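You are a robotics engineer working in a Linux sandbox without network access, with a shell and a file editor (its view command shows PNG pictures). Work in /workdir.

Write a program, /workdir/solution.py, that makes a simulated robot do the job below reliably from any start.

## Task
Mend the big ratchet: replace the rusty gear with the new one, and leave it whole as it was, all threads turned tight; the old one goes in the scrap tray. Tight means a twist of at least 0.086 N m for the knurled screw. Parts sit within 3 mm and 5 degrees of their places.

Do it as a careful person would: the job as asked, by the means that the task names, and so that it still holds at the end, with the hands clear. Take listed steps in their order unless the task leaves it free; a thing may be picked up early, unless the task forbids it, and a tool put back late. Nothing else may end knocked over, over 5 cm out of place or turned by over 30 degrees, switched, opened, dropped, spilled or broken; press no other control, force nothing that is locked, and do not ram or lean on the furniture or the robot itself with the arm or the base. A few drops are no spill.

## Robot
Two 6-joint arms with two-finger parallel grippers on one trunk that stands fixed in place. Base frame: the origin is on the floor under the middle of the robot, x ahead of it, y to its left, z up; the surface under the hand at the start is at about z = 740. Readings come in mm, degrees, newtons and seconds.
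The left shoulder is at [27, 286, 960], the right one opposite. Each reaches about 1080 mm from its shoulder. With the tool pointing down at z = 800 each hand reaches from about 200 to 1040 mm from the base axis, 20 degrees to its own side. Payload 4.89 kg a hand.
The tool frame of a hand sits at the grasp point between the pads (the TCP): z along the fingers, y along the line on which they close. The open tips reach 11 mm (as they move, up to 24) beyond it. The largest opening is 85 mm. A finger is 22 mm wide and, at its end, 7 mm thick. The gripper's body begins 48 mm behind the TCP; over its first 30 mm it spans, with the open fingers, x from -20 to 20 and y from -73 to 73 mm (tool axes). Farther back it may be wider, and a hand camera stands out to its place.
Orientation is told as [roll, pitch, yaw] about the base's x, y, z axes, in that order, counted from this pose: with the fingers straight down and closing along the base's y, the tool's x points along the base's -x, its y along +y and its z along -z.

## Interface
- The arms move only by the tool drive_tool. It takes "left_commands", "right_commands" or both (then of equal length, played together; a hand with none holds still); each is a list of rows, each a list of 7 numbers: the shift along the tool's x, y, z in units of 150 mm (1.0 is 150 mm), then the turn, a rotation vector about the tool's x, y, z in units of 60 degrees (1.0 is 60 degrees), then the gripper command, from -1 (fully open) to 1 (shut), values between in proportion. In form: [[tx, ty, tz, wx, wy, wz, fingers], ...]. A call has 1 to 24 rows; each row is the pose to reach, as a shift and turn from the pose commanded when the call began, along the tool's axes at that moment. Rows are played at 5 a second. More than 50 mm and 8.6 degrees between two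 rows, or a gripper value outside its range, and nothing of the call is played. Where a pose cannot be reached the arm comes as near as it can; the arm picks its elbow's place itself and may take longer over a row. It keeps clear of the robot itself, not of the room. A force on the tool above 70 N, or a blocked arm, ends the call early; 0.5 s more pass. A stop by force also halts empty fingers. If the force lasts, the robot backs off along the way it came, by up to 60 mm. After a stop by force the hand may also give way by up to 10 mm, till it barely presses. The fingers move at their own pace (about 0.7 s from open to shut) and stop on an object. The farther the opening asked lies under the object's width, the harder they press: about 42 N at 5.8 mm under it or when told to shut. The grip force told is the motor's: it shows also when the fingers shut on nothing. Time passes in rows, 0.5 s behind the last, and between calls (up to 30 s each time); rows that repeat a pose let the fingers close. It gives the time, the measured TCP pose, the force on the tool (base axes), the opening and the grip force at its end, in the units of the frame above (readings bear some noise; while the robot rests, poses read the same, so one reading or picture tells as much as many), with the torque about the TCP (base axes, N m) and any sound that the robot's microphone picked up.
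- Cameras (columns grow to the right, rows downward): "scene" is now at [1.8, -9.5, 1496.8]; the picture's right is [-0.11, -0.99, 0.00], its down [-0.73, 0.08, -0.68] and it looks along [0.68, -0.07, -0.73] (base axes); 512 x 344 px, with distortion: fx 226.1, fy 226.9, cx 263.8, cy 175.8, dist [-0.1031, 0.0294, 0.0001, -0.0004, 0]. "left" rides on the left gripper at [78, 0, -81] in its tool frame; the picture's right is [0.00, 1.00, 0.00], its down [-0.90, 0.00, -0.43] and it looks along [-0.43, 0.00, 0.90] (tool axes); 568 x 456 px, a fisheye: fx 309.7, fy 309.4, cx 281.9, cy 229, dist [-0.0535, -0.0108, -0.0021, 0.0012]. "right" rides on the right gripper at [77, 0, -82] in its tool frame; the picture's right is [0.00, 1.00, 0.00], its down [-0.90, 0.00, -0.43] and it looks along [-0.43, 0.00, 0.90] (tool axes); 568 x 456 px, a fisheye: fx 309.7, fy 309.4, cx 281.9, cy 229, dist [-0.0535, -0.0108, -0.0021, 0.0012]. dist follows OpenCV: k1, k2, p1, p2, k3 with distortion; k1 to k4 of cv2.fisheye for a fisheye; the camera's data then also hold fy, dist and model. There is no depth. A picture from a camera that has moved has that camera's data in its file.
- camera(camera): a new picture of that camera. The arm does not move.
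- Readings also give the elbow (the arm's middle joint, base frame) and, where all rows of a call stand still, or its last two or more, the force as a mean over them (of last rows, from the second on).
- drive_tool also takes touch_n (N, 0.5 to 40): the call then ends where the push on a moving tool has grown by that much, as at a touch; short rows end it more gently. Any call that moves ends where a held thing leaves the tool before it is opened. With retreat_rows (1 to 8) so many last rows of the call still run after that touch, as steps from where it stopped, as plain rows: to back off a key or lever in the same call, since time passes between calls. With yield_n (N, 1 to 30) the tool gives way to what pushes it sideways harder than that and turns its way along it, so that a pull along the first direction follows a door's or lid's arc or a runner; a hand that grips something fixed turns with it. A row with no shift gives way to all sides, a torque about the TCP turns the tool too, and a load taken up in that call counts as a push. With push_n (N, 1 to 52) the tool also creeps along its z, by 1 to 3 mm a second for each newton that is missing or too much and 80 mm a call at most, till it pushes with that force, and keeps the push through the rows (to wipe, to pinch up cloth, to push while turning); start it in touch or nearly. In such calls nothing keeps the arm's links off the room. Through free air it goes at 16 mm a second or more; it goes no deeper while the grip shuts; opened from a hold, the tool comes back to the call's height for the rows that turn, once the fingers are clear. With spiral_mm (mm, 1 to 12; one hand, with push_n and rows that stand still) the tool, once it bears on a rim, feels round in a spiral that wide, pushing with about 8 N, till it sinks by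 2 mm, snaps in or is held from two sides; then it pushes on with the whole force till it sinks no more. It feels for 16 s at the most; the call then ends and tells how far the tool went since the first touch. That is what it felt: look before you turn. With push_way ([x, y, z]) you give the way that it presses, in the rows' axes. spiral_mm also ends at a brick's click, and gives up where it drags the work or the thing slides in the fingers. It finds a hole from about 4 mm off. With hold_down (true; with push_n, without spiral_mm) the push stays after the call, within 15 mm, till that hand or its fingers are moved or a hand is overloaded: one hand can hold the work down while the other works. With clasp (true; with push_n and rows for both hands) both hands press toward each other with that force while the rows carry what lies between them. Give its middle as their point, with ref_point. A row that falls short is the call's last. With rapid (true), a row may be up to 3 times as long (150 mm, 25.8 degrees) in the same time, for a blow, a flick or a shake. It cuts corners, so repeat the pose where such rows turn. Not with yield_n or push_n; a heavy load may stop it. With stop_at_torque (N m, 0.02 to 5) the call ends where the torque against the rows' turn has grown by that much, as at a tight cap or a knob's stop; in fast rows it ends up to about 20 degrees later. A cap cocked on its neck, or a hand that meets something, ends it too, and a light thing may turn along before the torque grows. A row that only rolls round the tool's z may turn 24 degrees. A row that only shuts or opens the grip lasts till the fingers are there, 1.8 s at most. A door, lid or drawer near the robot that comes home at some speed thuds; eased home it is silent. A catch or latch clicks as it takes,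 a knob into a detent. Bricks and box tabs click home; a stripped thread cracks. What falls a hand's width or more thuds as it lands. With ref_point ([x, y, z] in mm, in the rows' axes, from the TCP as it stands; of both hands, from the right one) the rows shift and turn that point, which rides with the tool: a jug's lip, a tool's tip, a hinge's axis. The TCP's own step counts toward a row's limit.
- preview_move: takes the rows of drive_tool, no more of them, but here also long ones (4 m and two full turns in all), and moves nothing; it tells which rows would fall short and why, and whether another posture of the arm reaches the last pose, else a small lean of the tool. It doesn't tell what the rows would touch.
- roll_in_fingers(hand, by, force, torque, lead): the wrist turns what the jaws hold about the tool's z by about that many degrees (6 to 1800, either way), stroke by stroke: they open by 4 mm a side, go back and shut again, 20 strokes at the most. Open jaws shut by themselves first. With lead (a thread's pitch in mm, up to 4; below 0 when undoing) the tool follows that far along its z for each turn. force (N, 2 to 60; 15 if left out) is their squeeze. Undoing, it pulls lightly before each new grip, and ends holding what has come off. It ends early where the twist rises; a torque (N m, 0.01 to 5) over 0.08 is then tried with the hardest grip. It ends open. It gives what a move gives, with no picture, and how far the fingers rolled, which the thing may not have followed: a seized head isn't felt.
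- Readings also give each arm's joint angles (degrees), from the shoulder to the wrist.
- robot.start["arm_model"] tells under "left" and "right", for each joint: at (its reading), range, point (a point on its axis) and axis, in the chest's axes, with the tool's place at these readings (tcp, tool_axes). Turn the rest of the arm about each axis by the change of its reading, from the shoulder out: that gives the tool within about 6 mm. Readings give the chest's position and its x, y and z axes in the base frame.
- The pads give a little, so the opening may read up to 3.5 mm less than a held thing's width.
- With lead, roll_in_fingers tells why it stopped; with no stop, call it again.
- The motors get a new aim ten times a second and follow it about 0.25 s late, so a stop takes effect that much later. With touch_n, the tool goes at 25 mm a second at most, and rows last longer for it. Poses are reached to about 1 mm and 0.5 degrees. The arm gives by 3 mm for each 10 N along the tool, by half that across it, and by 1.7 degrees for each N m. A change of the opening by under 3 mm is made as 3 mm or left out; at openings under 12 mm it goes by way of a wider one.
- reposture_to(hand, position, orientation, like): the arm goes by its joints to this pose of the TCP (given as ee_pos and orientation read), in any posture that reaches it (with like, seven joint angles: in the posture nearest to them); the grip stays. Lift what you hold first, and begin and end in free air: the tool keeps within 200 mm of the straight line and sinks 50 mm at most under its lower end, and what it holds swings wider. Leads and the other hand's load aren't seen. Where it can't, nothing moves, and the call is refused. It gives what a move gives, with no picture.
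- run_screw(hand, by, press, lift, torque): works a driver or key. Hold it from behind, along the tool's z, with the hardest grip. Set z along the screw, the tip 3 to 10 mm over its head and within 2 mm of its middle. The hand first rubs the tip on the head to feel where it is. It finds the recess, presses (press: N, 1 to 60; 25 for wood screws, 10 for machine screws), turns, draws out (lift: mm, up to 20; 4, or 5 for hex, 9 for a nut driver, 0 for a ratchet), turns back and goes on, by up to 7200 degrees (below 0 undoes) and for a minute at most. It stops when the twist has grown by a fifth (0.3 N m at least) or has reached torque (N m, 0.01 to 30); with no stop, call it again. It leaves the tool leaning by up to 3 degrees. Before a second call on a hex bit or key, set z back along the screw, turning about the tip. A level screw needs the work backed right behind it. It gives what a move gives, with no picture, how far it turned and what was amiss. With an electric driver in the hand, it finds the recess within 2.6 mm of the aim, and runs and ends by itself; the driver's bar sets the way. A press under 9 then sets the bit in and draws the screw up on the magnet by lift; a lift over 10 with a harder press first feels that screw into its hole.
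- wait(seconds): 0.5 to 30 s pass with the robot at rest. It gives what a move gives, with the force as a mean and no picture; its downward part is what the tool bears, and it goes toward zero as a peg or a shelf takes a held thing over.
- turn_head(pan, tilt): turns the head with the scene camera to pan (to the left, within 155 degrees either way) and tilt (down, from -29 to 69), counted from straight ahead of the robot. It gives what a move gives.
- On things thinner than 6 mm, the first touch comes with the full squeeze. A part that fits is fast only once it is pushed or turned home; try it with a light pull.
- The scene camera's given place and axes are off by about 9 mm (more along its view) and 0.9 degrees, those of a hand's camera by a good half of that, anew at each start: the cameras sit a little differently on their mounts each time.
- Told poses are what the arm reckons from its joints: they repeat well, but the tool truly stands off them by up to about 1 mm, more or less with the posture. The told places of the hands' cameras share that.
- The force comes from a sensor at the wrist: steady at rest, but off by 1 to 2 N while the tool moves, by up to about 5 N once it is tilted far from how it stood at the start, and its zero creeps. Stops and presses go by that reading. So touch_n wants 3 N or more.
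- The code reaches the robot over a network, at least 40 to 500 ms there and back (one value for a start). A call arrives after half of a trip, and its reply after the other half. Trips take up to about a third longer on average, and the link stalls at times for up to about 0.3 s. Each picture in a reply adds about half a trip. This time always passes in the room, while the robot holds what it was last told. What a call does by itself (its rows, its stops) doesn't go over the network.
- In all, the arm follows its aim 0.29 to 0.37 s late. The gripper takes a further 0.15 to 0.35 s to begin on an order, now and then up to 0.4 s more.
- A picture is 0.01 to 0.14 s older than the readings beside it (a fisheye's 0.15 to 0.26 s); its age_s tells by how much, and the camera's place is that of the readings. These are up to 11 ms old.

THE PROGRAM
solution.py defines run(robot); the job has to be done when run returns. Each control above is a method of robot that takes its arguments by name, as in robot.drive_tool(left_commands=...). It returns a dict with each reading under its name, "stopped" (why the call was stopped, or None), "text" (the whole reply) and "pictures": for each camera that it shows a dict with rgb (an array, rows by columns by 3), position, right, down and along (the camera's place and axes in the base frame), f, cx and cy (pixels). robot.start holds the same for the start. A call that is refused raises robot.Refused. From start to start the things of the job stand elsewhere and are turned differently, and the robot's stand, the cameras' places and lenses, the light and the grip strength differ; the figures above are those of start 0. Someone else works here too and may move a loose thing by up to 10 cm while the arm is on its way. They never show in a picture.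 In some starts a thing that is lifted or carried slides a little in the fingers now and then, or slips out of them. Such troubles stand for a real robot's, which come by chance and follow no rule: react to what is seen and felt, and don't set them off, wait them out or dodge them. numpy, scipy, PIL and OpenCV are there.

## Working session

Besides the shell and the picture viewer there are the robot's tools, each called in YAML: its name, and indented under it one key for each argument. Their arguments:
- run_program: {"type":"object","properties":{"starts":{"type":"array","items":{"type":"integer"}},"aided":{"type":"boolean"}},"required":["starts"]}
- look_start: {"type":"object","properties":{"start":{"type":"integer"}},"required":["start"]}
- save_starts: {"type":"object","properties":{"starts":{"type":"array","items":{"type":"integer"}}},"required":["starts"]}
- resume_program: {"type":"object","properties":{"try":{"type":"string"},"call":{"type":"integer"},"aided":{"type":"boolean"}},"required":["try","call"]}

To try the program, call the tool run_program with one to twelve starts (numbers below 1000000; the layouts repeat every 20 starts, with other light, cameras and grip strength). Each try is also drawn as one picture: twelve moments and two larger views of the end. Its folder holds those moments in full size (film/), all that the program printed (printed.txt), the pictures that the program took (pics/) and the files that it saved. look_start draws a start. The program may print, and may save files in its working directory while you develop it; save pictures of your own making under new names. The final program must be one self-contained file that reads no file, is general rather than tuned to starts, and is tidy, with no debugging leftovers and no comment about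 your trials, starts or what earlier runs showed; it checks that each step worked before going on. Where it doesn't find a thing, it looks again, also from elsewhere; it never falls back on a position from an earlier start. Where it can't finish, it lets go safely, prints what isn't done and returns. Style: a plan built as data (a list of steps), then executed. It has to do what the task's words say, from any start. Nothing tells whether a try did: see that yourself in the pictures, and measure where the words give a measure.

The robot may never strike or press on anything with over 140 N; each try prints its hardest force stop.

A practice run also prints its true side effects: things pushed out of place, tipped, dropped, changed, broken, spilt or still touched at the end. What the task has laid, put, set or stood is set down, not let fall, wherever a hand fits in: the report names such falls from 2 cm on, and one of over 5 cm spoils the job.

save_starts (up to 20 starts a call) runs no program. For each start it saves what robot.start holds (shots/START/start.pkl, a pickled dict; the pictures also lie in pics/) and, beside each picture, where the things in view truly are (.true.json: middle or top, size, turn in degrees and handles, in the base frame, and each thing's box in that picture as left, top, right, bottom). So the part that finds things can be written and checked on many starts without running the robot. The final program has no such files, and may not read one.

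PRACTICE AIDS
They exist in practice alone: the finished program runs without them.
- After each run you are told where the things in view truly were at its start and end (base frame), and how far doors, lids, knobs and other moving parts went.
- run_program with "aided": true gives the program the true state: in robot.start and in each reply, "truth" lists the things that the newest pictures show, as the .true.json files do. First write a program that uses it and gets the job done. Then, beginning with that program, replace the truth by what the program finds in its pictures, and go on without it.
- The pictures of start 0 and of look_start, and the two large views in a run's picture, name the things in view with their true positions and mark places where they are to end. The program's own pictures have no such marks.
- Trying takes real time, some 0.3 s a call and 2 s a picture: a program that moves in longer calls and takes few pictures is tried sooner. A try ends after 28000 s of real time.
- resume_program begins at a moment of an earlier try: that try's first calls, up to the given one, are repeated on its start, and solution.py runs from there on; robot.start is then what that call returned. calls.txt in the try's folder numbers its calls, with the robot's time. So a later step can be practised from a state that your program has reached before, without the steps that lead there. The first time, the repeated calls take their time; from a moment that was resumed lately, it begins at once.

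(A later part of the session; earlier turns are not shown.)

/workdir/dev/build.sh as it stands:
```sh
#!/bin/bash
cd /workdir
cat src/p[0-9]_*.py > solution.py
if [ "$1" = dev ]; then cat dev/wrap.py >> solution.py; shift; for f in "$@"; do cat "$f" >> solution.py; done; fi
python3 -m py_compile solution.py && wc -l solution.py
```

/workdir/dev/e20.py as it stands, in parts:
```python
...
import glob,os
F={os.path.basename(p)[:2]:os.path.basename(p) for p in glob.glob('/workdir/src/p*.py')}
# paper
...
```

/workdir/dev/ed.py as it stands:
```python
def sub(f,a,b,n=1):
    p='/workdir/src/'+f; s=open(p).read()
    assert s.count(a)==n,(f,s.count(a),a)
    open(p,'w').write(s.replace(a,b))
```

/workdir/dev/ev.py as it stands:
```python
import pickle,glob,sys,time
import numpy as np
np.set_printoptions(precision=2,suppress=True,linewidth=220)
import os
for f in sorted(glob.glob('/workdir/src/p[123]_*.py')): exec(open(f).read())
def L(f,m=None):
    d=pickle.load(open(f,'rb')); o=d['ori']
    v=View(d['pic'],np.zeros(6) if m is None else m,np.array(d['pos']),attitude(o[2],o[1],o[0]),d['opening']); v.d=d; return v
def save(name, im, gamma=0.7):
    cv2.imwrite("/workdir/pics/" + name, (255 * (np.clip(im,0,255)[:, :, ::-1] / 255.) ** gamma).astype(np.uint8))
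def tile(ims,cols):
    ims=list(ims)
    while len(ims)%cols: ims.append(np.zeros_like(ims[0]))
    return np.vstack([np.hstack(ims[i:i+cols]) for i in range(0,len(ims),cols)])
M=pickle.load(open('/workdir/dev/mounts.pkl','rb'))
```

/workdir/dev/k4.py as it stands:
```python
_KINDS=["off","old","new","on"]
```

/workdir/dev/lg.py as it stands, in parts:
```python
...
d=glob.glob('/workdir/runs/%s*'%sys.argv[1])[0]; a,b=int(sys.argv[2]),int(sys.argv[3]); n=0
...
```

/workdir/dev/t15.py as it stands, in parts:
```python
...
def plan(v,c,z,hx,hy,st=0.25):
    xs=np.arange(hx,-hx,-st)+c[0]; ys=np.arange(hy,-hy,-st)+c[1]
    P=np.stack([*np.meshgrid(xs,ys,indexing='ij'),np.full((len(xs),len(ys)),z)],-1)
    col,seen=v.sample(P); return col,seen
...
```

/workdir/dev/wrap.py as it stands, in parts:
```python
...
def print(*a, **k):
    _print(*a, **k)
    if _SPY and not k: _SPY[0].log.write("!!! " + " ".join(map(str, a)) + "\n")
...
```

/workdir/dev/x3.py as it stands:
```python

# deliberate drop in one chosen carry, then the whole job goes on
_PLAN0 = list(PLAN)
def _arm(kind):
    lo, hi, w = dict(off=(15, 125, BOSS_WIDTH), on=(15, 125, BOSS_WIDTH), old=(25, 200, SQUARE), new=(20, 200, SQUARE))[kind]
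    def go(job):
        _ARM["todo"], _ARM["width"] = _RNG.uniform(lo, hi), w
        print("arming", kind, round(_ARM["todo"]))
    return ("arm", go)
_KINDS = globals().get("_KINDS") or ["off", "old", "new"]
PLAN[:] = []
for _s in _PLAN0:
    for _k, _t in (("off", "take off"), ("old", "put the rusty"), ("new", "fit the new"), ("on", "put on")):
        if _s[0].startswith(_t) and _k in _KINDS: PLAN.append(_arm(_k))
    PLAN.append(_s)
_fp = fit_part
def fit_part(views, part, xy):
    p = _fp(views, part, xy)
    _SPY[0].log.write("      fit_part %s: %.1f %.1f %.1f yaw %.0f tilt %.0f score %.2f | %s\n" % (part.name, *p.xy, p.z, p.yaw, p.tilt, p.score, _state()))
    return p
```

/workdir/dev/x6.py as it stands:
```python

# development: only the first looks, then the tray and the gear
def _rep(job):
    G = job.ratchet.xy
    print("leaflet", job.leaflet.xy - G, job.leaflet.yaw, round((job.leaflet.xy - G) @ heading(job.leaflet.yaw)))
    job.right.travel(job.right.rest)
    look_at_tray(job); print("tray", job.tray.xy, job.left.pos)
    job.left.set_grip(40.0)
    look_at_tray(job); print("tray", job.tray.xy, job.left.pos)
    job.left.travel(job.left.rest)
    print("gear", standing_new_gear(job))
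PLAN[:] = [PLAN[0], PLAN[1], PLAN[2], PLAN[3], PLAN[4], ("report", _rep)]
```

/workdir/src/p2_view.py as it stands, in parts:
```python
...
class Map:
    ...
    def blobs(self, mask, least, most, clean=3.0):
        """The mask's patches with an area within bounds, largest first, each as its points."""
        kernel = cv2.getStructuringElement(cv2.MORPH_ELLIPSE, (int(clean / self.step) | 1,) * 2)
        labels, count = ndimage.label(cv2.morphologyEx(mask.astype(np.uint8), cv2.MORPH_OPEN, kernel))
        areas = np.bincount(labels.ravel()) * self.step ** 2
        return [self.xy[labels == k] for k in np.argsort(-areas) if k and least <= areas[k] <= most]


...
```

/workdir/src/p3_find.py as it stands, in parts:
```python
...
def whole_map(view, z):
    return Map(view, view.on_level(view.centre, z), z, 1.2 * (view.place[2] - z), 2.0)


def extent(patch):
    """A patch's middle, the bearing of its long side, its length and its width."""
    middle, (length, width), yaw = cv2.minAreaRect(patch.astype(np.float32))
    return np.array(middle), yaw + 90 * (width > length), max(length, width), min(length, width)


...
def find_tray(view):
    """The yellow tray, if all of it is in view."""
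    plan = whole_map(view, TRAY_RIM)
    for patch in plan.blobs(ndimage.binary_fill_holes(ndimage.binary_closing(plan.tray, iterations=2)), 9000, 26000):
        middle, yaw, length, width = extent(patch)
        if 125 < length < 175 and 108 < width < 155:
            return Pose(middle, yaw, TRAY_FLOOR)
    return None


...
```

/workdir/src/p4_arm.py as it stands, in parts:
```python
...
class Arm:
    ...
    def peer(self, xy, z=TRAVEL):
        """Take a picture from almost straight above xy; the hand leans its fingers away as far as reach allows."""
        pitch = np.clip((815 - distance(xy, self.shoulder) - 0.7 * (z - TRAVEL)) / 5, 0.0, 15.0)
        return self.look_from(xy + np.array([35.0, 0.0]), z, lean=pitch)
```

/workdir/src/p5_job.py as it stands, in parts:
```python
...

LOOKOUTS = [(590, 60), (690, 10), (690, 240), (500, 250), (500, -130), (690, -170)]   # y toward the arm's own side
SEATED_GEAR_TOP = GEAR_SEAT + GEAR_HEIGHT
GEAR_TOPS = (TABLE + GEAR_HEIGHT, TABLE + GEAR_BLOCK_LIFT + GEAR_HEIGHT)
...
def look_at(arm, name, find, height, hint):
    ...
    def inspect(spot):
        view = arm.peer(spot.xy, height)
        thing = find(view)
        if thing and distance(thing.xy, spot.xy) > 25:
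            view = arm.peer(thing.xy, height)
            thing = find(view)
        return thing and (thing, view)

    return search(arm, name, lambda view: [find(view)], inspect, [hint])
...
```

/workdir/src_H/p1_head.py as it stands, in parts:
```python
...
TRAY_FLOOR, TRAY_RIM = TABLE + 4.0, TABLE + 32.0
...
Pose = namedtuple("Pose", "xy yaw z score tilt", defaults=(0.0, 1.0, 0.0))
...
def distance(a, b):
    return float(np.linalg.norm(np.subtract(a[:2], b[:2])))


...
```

```bash
cd /workdir/dev; python3 lg.py 045_start117 48 75 ' l ' | head -40; cat > tr1.py <<'E'
from ev import *
fs=[f for f in sorted(glob.glob('/workdir/runs/045_start117/v*.pkl'))]
ims=[]
for f in fs:
    v=L(f)
    if 'tray' in v.d['where']:
        im=v.rgb.copy(); im[~v.clear]//=2
        t=find_tray(v); plan=whole_map(v,TRAY_RIM)
        print(f[-7:],v.tcp,t,[ (len(p)*4,np.round(extent(p)[2:])) for p in plan.blobs(ndimage.binary_fill_holes(ndimage.binary_closing(plan.tray, iterations=2)), 1000, 26000)])
        ims.append(cv2.resize(im,(454,365)))
    if len(ims)==6: break
save('m.png',tile(ims,3))
E
python3 tr1.py
```

```text
48 survey>look_from l camera p[690.4,9.9,999.1] o-0,8,0
49 survey>look_from l 6 p[690.3,240.5,999.8] o-0,8,0 F1,-0,-0 op85.2/0.0
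51 survey>look_from l camera p[690.3,240.1,999.7] o0,8,0
52 survey>look_from l 5 p[499.0,249.9,1000.2] o-0,8,0 F1,0,1 op85.2/0.0
54 survey>look_from l camera p[499.4,249.8,1000.5] o0,8,0
55 survey>look_from l 9 p[500.0,-130.8,999.6] o0,8,0 F1,0,0 op85.2/0.1
57 survey>look_from l camera p[499.9,-130.6,999.4] o-0,8,0
58 survey>look_from l 5 p[675.4,-166.4,999.4] o-0,8,0 F1,-0,0 op85.2/0.0 [left hand out of reach,approached as far as the arm can: row 5 (row 5: joint 3 at its end (1 is at the shoulder); short by 16.0 mm and 0.0 degrees
60 survey>look_from l camera p[674.9,-166.3,999.4] o-0,8,0
62 survey>look_from l 6 p[590.0,60.1,1000.6] o-0,8,0 F1,-0,-0 op85.2/0.0
64 survey>look_from l camera p[590.1,59.6,1000.7] o-0,8,0
65 survey>look_from l 3 p[689.8,9.7,999.8] o0,8,0 F1,0,1 op85.2/0.0
67 survey>look_from l camera p[689.8,9.9,1000.3] o-0,8,0
68 survey>look_from l 6 p[690.6,239.6,1000.0] o-0,8,0 F0,-0,0 op85.2/0.0
70 survey>look_from l camera p[690.6,239.6,999.9] o0,8,0
71 survey>look_from l 5 p[499.6,250.3,998.9] o-0,8,0 F1,-0,0 op85.2/0.1
73 survey>look_from l camera p[499.7,250.1,999.3] o-0,8,0
74 survey>look_from l 9 p[501.1,-128.6,1000.0] o-0,8,0 F1,0,0 op85.2/0.0
045.pkl [590.1  59.8 998.3] None []
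048.pkl [690.4   9.9 999.1] None [(9324, array([120., 103.]))]
051.pkl [690.3 240.1 999.7] None [(6320, array([107.,  90.]))]
054.pkl [ 499.4  249.8 1000.5] None []
057.pkl [ 499.9 -130.6  999.4] None []
060.pkl [ 674.9 -166.3  999.4] None [(1256, array([80., 32.]))]
```

View /workdir/pics/m.png

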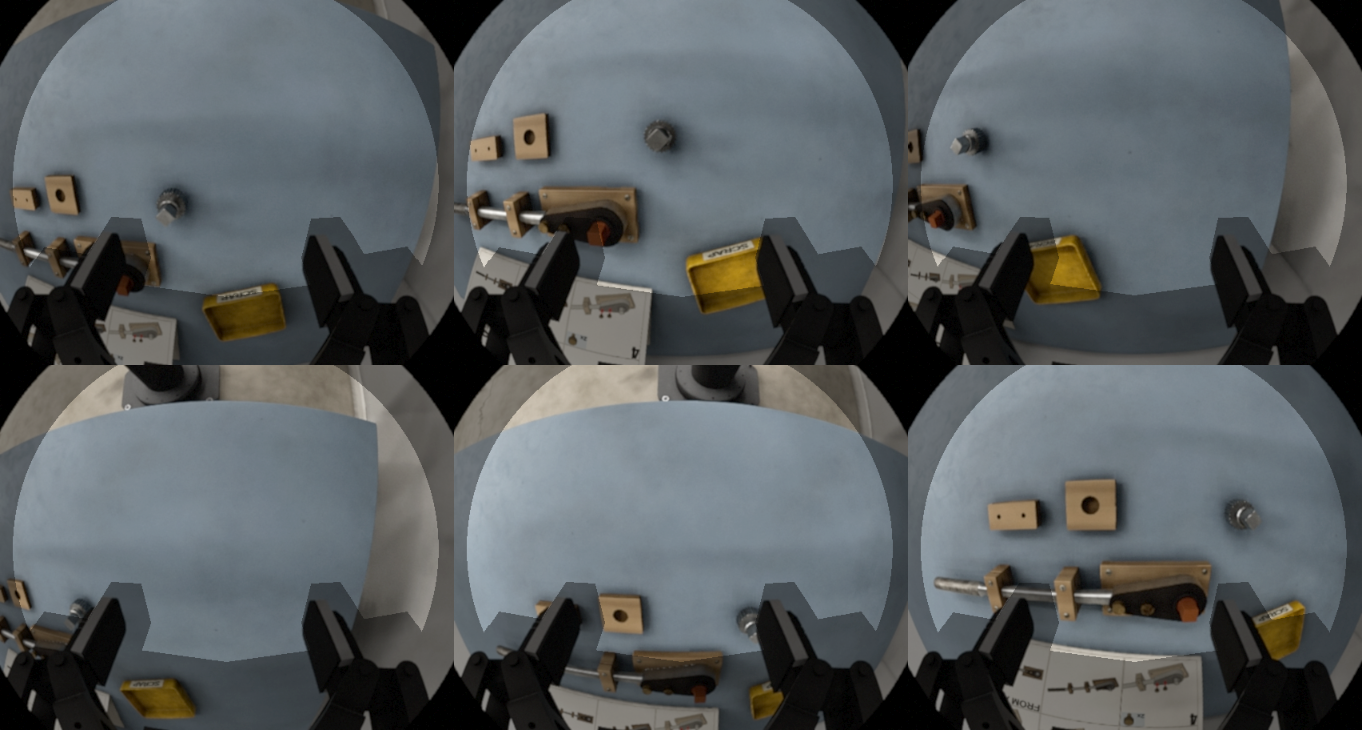

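```bash
cd /workdir; cat > dev/e21.py <<'E'
from ed import sub
import glob,os
F={os.path.basename(p)[:2]:os.path.basename(p) for p in glob.glob('/workdir/src/p*.py')}
sub(F['p3'],'''    """The yellow tray, if all of it is in view."""
    plan = whole_map(view, TRAY_RIM)
    for patch in plan.blobs(ndimage.binary_fill_holes(ndimage.binary_closing(plan.tray, iterations=2)), 9000, 26000):
        middle, yaw, length, width = extent(patch)
        if 125 < length < 175 and 108 < width < 155:
            return Pose(middle, yaw, TRAY_FLOOR)
    return None
''','''    """The yellow tray; its score is 0 if only a part of it is in view."""
    plan = whole_map(view, TRAY_RIM)
    patches = plan.blobs(ndimage.binary_fill_holes(ndimage.binary_closing(plan.tray, iterations=2)), 3000, 26000)
    if not patches:
        return None
    middle, yaw, length, width = extent(patches[0])
    return Pose(middle, yaw, TRAY_FLOOR, float(125 < length < 175 and 108 < width < 155))
''')
sub(F['p5'],'''        if thing and distance(thing.xy, spot.xy) > 25:
            view = arm.peer(thing.xy, height)
            thing = find(view)
        return thing and (thing, view)
''','''        if thing and (not thing.score or distance(thing.xy, spot.xy) > 25):
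            view = arm.peer(thing.xy, height)
            thing = find(view)
        return thing and thing.score and (thing, view)
''')
sub(F['p5'],'''LOOKOUTS = [(590, 60), (690, 10), (690, 240), (500, 250), (500, -130), (690, -170)]   # y toward the arm's own side
''','''# Where a hand goes to look round; y counts toward the arm's own side.
LOOKOUTS = [(590, 60), (690, 10), (690, 240), (780, 120), (500, 250), (500, -130), (670, -160)]
''')
E
cd dev; python3 e21.py; cd ..; dev/build.sh dev dev/x6.py
```

```text
1391 solution.py
```

run_program:
  starts: [117,102,57]
  aided: true

```text
start 117: the program ran to its end; ended at 86 s after 69 calls; force stops 0; side effects: none; picture: runs/046_start117/film.png
truly, at the start (base frame, mm): new gear middle [662.0, -10.0, 771.0], turned 135.0 degrees; ratchet cover middle [780.0, -127.0, 797.0], turned -90.0 degrees; knurled screw middle [780.0, -143.0, 796.0], turned -90.0 degrees; knurled screw middle [780.0, -180.0, 796.0], turned -90.0 degrees; rusty gear middle [780.0, -90.0, 794.0], turned -90.0 degrees; scrap top [895.0, 107.0, 744.0], turned -74.0 degrees; screw block middle [665.0, -340.0, 750.0], turned -90.0 degrees; gear block middle [655.0, -220.0, 746.0], turned -90.0 degrees; leaflet middle [1006.0, -252.0, 873.0], turned -95.0 degrees; scrap tray middle [895.0, 107.0, 756.0], turned -74.0 degrees
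truly, at the end (base frame, mm): new gear middle [662.0, -10.0, 771.0], turned 135.0 degrees; ratchet cover middle [780.0, -127.0, 797.0], turned -90.0 degrees; knurled screw middle [780.0, -143.0, 796.0], turned -90.0 degrees; knurled screw middle [780.0, -180.0, 796.0], turned -90.0 degrees; rusty gear middle [780.0, -90.0, 794.0], turned -90.0 degrees; scrap top [895.0, 107.0, 744.0], turned -74.0 degrees; gear block middle [655.0, -220.0, 746.0], turned -90.0 degrees; scrap tray middle [895.0, 107.0, 756.0], turned -74.0 degrees; screw block middle [665.0, -340.0, 750.0], turned -90.0 degrees; leaflet middle [1006.0, -252.0, 873.0], turned -95.0 degrees
leaflet [150.  38.] -6 145
tray [894.6 102.6] [872.4  94.4 939.6]
tray [894.5 102.2] [878.  113.2 940.1]
gear Pose(xy=array([662.2, -11.1]), yaw=-45.56218658653754, z=803.0, score=0.5325983762741089, tilt=0.0)
The ratchet is mended, and the rusty gear is in the scrap tray.
calls 69

start 102: the program ran to its end; ended at 101 s after 69 calls; force stops 0; side effects: none; picture: runs/046_start102/film.png
truly, at the start (base frame, mm): new gear middle [518.0, -76.0, 771.0], turned -72.0 degrees; ratchet cover middle [730.0, -27.0, 797.0], turned -90.0 degrees; knurled screw middle [730.0, -43.0, 796.0], turned -90.0 degrees; knurled screw middle [730.0, -80.0, 796.0], turned -90.0 degrees; rusty gear middle [730.0, 10.0, 794.0], turned -90.0 degrees; scrap top [823.0, 172.0, 744.0], turned -110.0 degrees; screw block middle [615.0, -240.0, 750.0], turned -90.0 degrees; gear block middle [605.0, -120.0, 746.0], turned -90.0 degrees; scrap tray middle [823.0, 172.0, 756.0], turned -110.0 degrees; leaflet middle [947.0, -164.0, 873.0], turned -78.0 degrees
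truly, at the end (base frame, mm): new gear middle [518.0, -76.0, 771.0], turned -72.0 degrees; ratchet cover middle [730.0, -27.0, 797.0], turned -90.0 degrees; knurled screw middle [730.0, -43.0, 796.0], turned -90.0 degrees; knurled screw middle [730.0, -80.0, 796.0], turned -90.0 degrees; rusty gear middle [730.0, 10.0, 794.0], turned -90.0 degrees; scrap top [823.0, 172.0, 744.0], turned -110.0 degrees; gear block middle [605.0, -120.0, 746.0], turned -90.0 degrees; screw block middle [615.0, -240.0, 750.0], turned -90.0 degrees; scrap tray middle [823.0, 172.0, 756.0], turned -110.0 degrees; leaflet middle [947.0, -164.0, 873.0], turned -78.0 degrees
leaflet [ 87. -22.] 12 81
tray [829.7 170.9] [861.6 170.1 940.2]
tray [830.2 170.9] [864.5 171.4 940.2]
gear Pose(xy=array([517.8, -77.2]), yaw=17.159784558566088, z=803.0, score=0.5385334491729736, tilt=0.0)
The ratchet is mended, and the rusty gear is in the scrap tray.
calls 69

start 57: the program ran to its end; ended at 94 s after 69 calls; force stops 0; side effects: none; picture: runs/046_start57/film.png
truly, at the start (base frame, mm): new gear middle [662.0, -10.0, 771.0], turned 135.0 degrees; ratchet cover middle [780.0, -127.0, 797.0], turned -90.0 degrees; knurled screw middle [780.0, -143.0, 796.0], turned -90.0 degrees; knurled screw middle [780.0, -180.0, 796.0], turned -90.0 degrees; rusty gear middle [780.0, -90.0, 794.0], turned -90.0 degrees; scrap top [895.0, 107.0, 744.0], turned -74.0 degrees; screw block middle [665.0, -340.0, 750.0], turned -90.0 degrees; gear block middle [655.0, -220.0, 746.0], turned -90.0 degrees
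truly, at the end (base frame, mm): new gear middle [662.0, -10.0, 771.0], turned 135.0 degrees; ratchet cover middle [780.0, -127.0, 797.0], turned -90.0 degrees; knurled screw middle [780.0, -143.0, 796.0], turned -90.0 degrees; knurled screw middle [780.0, -180.0, 796.0], turned -90.0 degrees; rusty gear middle [780.0, -90.0, 794.0], turned -90.0 degrees; scrap top [895.0, 107.0, 744.0], turned -74.0 degrees; gear block middle [655.0, -220.0, 746.0], turned -90.0 degrees; scrap tray middle [895.0, 107.0, 756.0], turned -74.0 degrees; screw block middle [665.0, -340.0, 750.0], turned -90.0 degrees; leaflet middle [1006.0, -252.0, 873.0], turned -95.0 degrees
leaflet [ 132. -157.] -5 145
tray [895.2 107.2] [874.4  98.7 940.9]
tray [895.5 107.5] [878.5 117.6 939.7]
gear Pose(xy=array([662.1, -10.9]), yaw=44.67461152316344, z=803.0, score=0.5086079835891724, tilt=0.0)
The ratchet is mended, and the rusty gear is in the scrap tray.
calls 69
```

```bash
cd /workdir; dev/build.sh dev dev/drop.py dev/k4.py dev/x3.py
```

```text
1430 solution.py
```

run_program:
  starts: [117,110,105,114,118,112]
  aided: true

```text
start 117: the program ran to its end; ended at 2187 s after 1443 calls; force stops 0; side effects: none; picture: runs/047_start117/film.png
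truly, at the start (base frame, mm): new gear middle [662.0, -10.0, 771.0], turned 135.0 degrees; ratchet cover middle [780.0, -127.0, 797.0], turned -90.0 degrees; knurled screw middle [780.0, -143.0, 796.0], turned -90.0 degrees; knurled screw middle [780.0, -180.0, 796.0], turned -90.0 degrees; rusty gear middle [780.0, -90.0, 794.0], turned -90.0 degrees; scrap top [895.0, 107.0, 744.0], turned -74.0 degrees; screw block middle [665.0, -340.0, 750.0], turned -90.0 degrees; gear block middle [655.0, -220.0, 746.0], turned -90.0 degrees; leaflet middle [1006.0, -252.0, 873.0], turned -95.0 degrees; scrap tray middle [895.0, 107.0, 756.0], turned -74.0 degrees
truly, at the end (base frame, mm): new gear middle [780.0, -89.0, 795.0], turned 90.0 degrees; ratchet cover middle [780.0, -127.0, 797.0], turned -90.0 degrees; knurled screw middle [776.0, -178.0, 801.0], turned -37.0 degrees; knurled screw middle [780.0, -143.0, 801.0], turned -82.0 degrees; rusty gear middle [883.0, 107.0, 763.0], turned -77.0 degrees; scrap top [895.0, 107.0, 744.0], turned -74.0 degrees; gear block middle [655.0, -219.0, 746.0], turned -90.0 degrees; screw block middle [665.0, -340.0, 750.0], turned -90.0 degrees; leaflet middle [1006.0, -252.0, 873.0], turned -95.0 degrees; scrap tray middle [895.0, 107.0, 756.0], turned -74.0 degrees
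arming off 115
DROP of width 38.6 at [ 779.6 -183.9  860. ]
Trying to take off the cover: it slipped out of the fingers
Trying to gather the screws: a fallen screw cannot be taken where it lies
Trying to gather the screws: a fallen screw cannot be taken where it lies
arming old 161
DROP of width 19.0 at [865.7  59.2 868. ]
Trying to put the rusty gear in the scrap tray: it slipped out of the fingers
arming new 146
DROP of width 19.0 at [710.5 -89.7 867.7]
Trying to fit the new gear: it slipped out of the fingers
arming on 110
Trying to gather the screws: a fallen screw is nowhere to be seen
Trying to gather the screws: a fallen screw is nowhere to be seen
DROP of width 38.6 at [780.2 -90.5 859.7]
Trying to put on the cover: it slipped out of the fingers
Trying to start the outer screw: the thread does not take the screw
Trying to start the outer screw: the thread does not take the screw
Trying to start the outer screw: the thread does not take the screw
Trying to start the outer screw: the thread does not take the screw
Trying to start the outer screw: the thread does not take the screw
Trying to start the outer screw: the thread does not take the screw
Not done: start the outer screw; tighten the outer screw; tighten the inner screw; square up the new gear; look the ratchet over
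calls 1443

start 110: the program ran to its end; ended at 2120 s after 1055 calls; force stops 0; side effects: none; picture: runs/047_start110/film.png
truly, at the start (base frame, mm): new gear middle [714.0, -142.0, 771.0], turned -35.0 degrees; ratchet cover middle [630.0, -77.0, 797.0], turned -90.0 degrees; knurled screw middle [630.0, -93.0, 796.0], turned -90.0 degrees; knurled screw middle [630.0, -130.0, 796.0], turned -90.0 degrees; rusty gear middle [630.0, -40.0, 794.0], turned -90.0 degrees; scrap top [655.0, 191.0, 744.0], turned -125.0 degrees; screw block middle [515.0, -290.0, 750.0], turned -90.0 degrees; scrap tray middle [655.0, 191.0, 756.0], turned -125.0 degrees; gear block middle [505.0, -170.0, 746.0], turned -90.0 degrees; leaflet middle [886.0, -139.0, 873.0], turned -91.0 degrees
truly, at the end (base frame, mm): new gear middle [630.0, -40.0, 795.0], turned -1.0 degrees; ratchet cover middle [630.0, -77.0, 797.0], turned -90.0 degrees; knurled screw middle [630.0, -93.0, 796.0], turned 163.0 degrees; knurled screw middle [630.0, -130.0, 796.0], turned -36.0 degrees; rusty gear middle [656.0, 191.0, 775.0], turned -90.0 degrees; scrap top [655.0, 191.0, 744.0], turned -125.0 degrees; screw block middle [515.0, -290.0, 750.0], turned -90.0 degrees; gear block middle [505.0, -170.0, 746.0], turned -90.0 degrees; scrap tray middle [655.0, 191.0, 756.0], turned -125.0 degrees
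arming off 88
DROP of width 38.6 at [ 629.9 -110.3  860.3]
Trying to take off the cover: it slipped out of the fingers
Trying to gather the screws: a fallen screw cannot be taken where it lies
Trying to gather the screws: a fallen screw cannot be taken where it lies
arming old 127
DROP of width 19.0 at [646.5 104.7 869.4]
Trying to put the rusty gear in the scrap tray: it slipped out of the fingers
arming new 37
DROP of width 19.0 at [ 716.5 -138.6  868.6]
Trying to fit the new gear: it slipped out of the fingers
arming on 25
DROP of width 38.6 at [ 630.7 -134.7  859.5]
Trying to put on the cover: it slipped out of the fingers
Trying to put on the cover: the cover does not sit right
Trying to put on the cover: the cover does not sit right
The ratchet is mended, and the rusty gear is in the scrap tray.
calls 1055

start 105: the program ran to its end; ended at 1231 s after 775 calls; force stops 0; side effects: none; picture: runs/047_start105/film.png
truly, at the start (base frame, mm): new gear middle [711.0, -86.0, 771.0], turned 60.0 degrees; ratchet cover middle [630.0, -27.0, 797.0], turned -90.0 degrees; knurled screw middle [630.0, -43.0, 796.0], turned -90.0 degrees; knurled screw middle [630.0, -80.0, 796.0], turned -90.0 degrees; rusty gear middle [630.0, 10.0, 794.0], turned -90.0 degrees; scrap top [691.0, 235.0, 744.0], turned -94.0 degrees; scrap tray middle [691.0, 235.0, 756.0], turned -94.0 degrees; screw block middle [515.0, -240.0, 750.0], turned -90.0 degrees; leaflet middle [860.0, -102.0, 873.0], turned -91.0 degrees; gear block middle [505.0, -120.0, 746.0], turned -90.0 degrees
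truly, at the end (base frame, mm): new gear middle [630.0, 10.0, 795.0], turned 90.0 degrees; ratchet cover middle [630.0, -27.0, 797.0], turned -90.0 degrees; knurled screw middle [630.0, -43.0, 796.0], turned 68.0 degrees; knurled screw middle [630.0, -80.0, 796.0], turned 103.0 degrees; rusty gear middle [703.0, 262.0, 763.0], turned 0.0 degrees; scrap top [691.0, 235.0, 744.0], turned -94.0 degrees; screw block middle [515.0, -240.0, 750.0], turned -90.0 degrees; scrap tray middle [691.0, 235.0, 756.0], turned -94.0 degrees; gear block middle [505.0, -120.0, 746.0], turned -90.0 degrees
arming off 66
DROP of width 38.6 at [630.7 -60.7 859.7]
Trying to take off the cover: it slipped out of the fingers
arming old 66
DROP of width 19.0 at [645.5  66.6 868.6]
Trying to put the rusty gear in the scrap tray: it slipped out of the fingers
arming new 56
DROP of width 19.0 at [710.2 -86.6 868.2]
Trying to fit the new gear: it slipped out of the fingers
arming on 95
DROP of width 38.6 at [629.1   9.3 859.7]
Trying to put on the cover: it slipped out of the fingers
Trying to put on the cover: the cover does not sit right
The ratchet is mended, and the rusty gear is in the scrap tray.
calls 775

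start 114: the program ran to its end; ended at 851 s after 526 calls; force stops 0; side effects: none; picture: runs/047_start114/film.png
truly, at the start (base frame, mm): new gear middle [761.0, 5.0, 771.0], turned 55.0 degrees; ratchet cover middle [680.0, 73.0, 797.0], turned -90.0 degrees; knurled screw middle [680.0, 57.0, 796.0], turned -90.0 degrees; knurled screw middle [680.0, 20.0, 796.0], turned -90.0 degrees; rusty gear middle [680.0, 110.0, 794.0], turned -90.0 degrees; scrap top [651.0, 303.0, 744.0], turned -112.0 degrees; screw block middle [565.0, -140.0, 750.0], turned -90.0 degrees; scrap tray middle [651.0, 303.0, 756.0], turned -112.0 degrees; gear block middle [555.0, -20.0, 746.0], turned -90.0 degrees
truly, at the end (base frame, mm): new gear middle [680.0, 110.0, 795.0], turned 90.0 degrees; ratchet cover middle [680.0, 73.0, 797.0], turned -90.0 degrees; knurled screw middle [680.0, 57.0, 796.0], turned -157.0 degrees; knurled screw middle [680.0, 20.0, 796.0], turned 32.0 degrees; rusty gear middle [647.0, 294.0, 765.0], turned -29.0 degrees; scrap top [651.0, 303.0, 744.0], turned -112.0 degrees; scrap tray middle [651.0, 303.0, 756.0], turned -112.0 degrees; screw block middle [565.0, -140.0, 750.0], turned -90.0 degrees
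arming off 91
DROP of width 38.6 at [678.6  16.6 860.3]
Trying to take off the cover: it slipped out of the fingers
arming old 139
DROP of width 19.0 at [658.9 248.4 867.9]
Trying to put the rusty gear in the scrap tray: it slipped out of the fingers
arming new 20
DROP of width 19.0 at [760.3   4.8 868.5]
Trying to fit the new gear: it slipped out of the fingers
arming on 122
DROP of width 38.6 at [678.1 109.6 859.8]
Trying to put on the cover: it slipped out of the fingers
The ratchet is mended, and the rusty gear is in the scrap tray.
calls 526

start 118: the program ran to its end; ended at 3140 s after 2466 calls; force stops 0; side effects: none; picture: runs/047_start118/film.png
truly, at the start (base frame, mm): new gear middle [809.0, 4.0, 771.0], turned 55.0 degrees; ratchet cover middle [730.0, -27.0, 797.0], turned -90.0 degrees; knurled screw middle [730.0, -43.0, 796.0], turned -90.0 degrees; knurled screw middle [730.0, -80.0, 796.0], turned -90.0 degrees; rusty gear middle [730.0, 10.0, 794.0], turned -90.0 degrees; scrap top [661.0, 157.0, 744.0], turned -100.0 degrees; screw block middle [615.0, -240.0, 750.0], turned -90.0 degrees; gear block middle [605.0, -120.0, 746.0], turned -90.0 degrees; scrap tray middle [661.0, 157.0, 756.0], turned -100.0 degrees
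truly, at the end (base frame, mm): new gear middle [730.0, 10.0, 795.0], turned 90.0 degrees; ratchet cover middle [730.0, -27.0, 797.0], turned -90.0 degrees; knurled screw middle [610.0, -218.0, 766.0], turned -88.0 degrees; knurled screw middle [761.0, -117.0, 749.0], turned -86.0 degrees; rusty gear middle [650.0, 184.0, 775.0], turned 180.0 degrees; scrap top [649.0, 185.0, 744.0], turned -94.0 degrees; scrap tray middle [649.0, 185.0, 756.0], turned -94.0 degrees; gear block middle [605.0, -120.0, 746.0], turned -90.0 degrees; leaflet middle [974.0, -51.0, 873.0], turned -84.0 degrees; screw block middle [615.0, -240.0, 750.0], turned -90.0 degrees
arming off 22
DROP of width 38.6 at [729.9  11.  839.4]
Trying to take off the cover: it slipped out of the fingers
arming old 63
DROP of width 19.0 at [707.1  59.5 867.6]
Trying to put the rusty gear in the scrap tray: it slipped out of the fingers
arming new 186
DROP of width 19.0 at [730.1  10.2 825.6]
Trying to fit the new gear: it slipped out of the fingers
arming on 79
DROP of width 38.6 at [730.  -13.9 859.9]
Trying to put on the cover: it slipped out of the fingers
Trying to gather the screws: a fallen screw cannot be taken where it lies
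Trying to gather the screws: a fallen screw is nowhere to be seen
Trying to put on the cover: the right arm does not reach [730. -83. 832.]
Trying to gather the screws: a fallen screw is nowhere to be seen
Trying to gather the screws: a fallen screw is nowhere to be seen
Trying to put on the cover: the right arm does not reach [730. -83. 832.]
Trying to gather the screws: a fallen screw is nowhere to be seen
Trying to gather the screws: a fallen screw is nowhere to be seen
Trying to start the inner screw: a fallen screw is nowhere to be seen
Trying to start the inner screw: a fallen screw is nowhere to be seen
Trying to start the inner screw: a fallen screw is nowhere to be seen
Trying to start the inner screw: a fallen screw is nowhere to be seen
Trying to start the inner screw: a fallen screw is nowhere to be seen
Trying to start the inner screw: a fallen screw is nowhere to be seen
Not done: start the inner screw; start the outer screw; tighten the outer screw; tighten the inner screw; square up the new gear; look the ratchet over
calls 2466

start 112: the program ran to its end; ended at 1248 s after 789 calls; force stops 0; side effects: none; picture: runs/047_start112/film.png
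truly, at the start (base frame, mm): new gear middle [512.0, -26.0, 771.0], turned -171.0 degrees; ratchet cover middle [730.0, -27.0, 797.0], turned -90.0 degrees; knurled screw middle [730.0, -43.0, 796.0], turned -90.0 degrees; knurled screw middle [730.0, -80.0, 796.0], turned -90.0 degrees; rusty gear middle [730.0, 10.0, 794.0], turned -90.0 degrees; scrap top [745.0, 234.0, 744.0], turned -53.0 degrees; scrap tray middle [745.0, 234.0, 756.0], turned -53.0 degrees; screw block middle [615.0, -240.0, 750.0], turned -90.0 degrees; gear block middle [605.0, -120.0, 746.0], turned -90.0 degrees
truly, at the end (base frame, mm): new gear middle [730.0, 10.0, 795.0], turned -180.0 degrees; ratchet cover middle [730.0, -27.0, 797.0], turned -89.0 degrees; knurled screw middle [730.0, -43.0, 796.0], turned -171.0 degrees; knurled screw middle [730.0, -80.0, 796.0], turned 102.0 degrees; rusty gear middle [747.0, 234.0, 775.0], turned -90.0 degrees; scrap top [745.0, 234.0, 744.0], turned -53.0 degrees; screw block middle [615.0, -240.0, 750.0], turned -90.0 degrees; scrap tray middle [745.0, 234.0, 756.0], turned -53.0 degrees; gear block middle [605.0, -120.0, 746.0], turned -90.0 degrees
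arming off 73
DROP of width 38.6 at [730.3 -60.2 859.5]
Trying to take off the cover: it slipped out of the fingers
Trying to gather the screws: something is in the way of the seat
Trying to gather the screws: it slipped out of the fingers
arming old 102
DROP of width 19.0 at [738.1 122.5 868.8]
Trying to put the rusty gear in the scrap tray: it slipped out of the fingers
arming new 94
DROP of width 19.0 at [586.6  -8.7 868.7]
Trying to fit the new gear: it slipped out of the fingers
arming on 76
DROP of width 38.6 at [730.3 -14.3 859. ]
Trying to put on the cover: it slipped out of the fingers
The ratchet is mended, and the rusty gear is in the scrap tray.
calls 789
```

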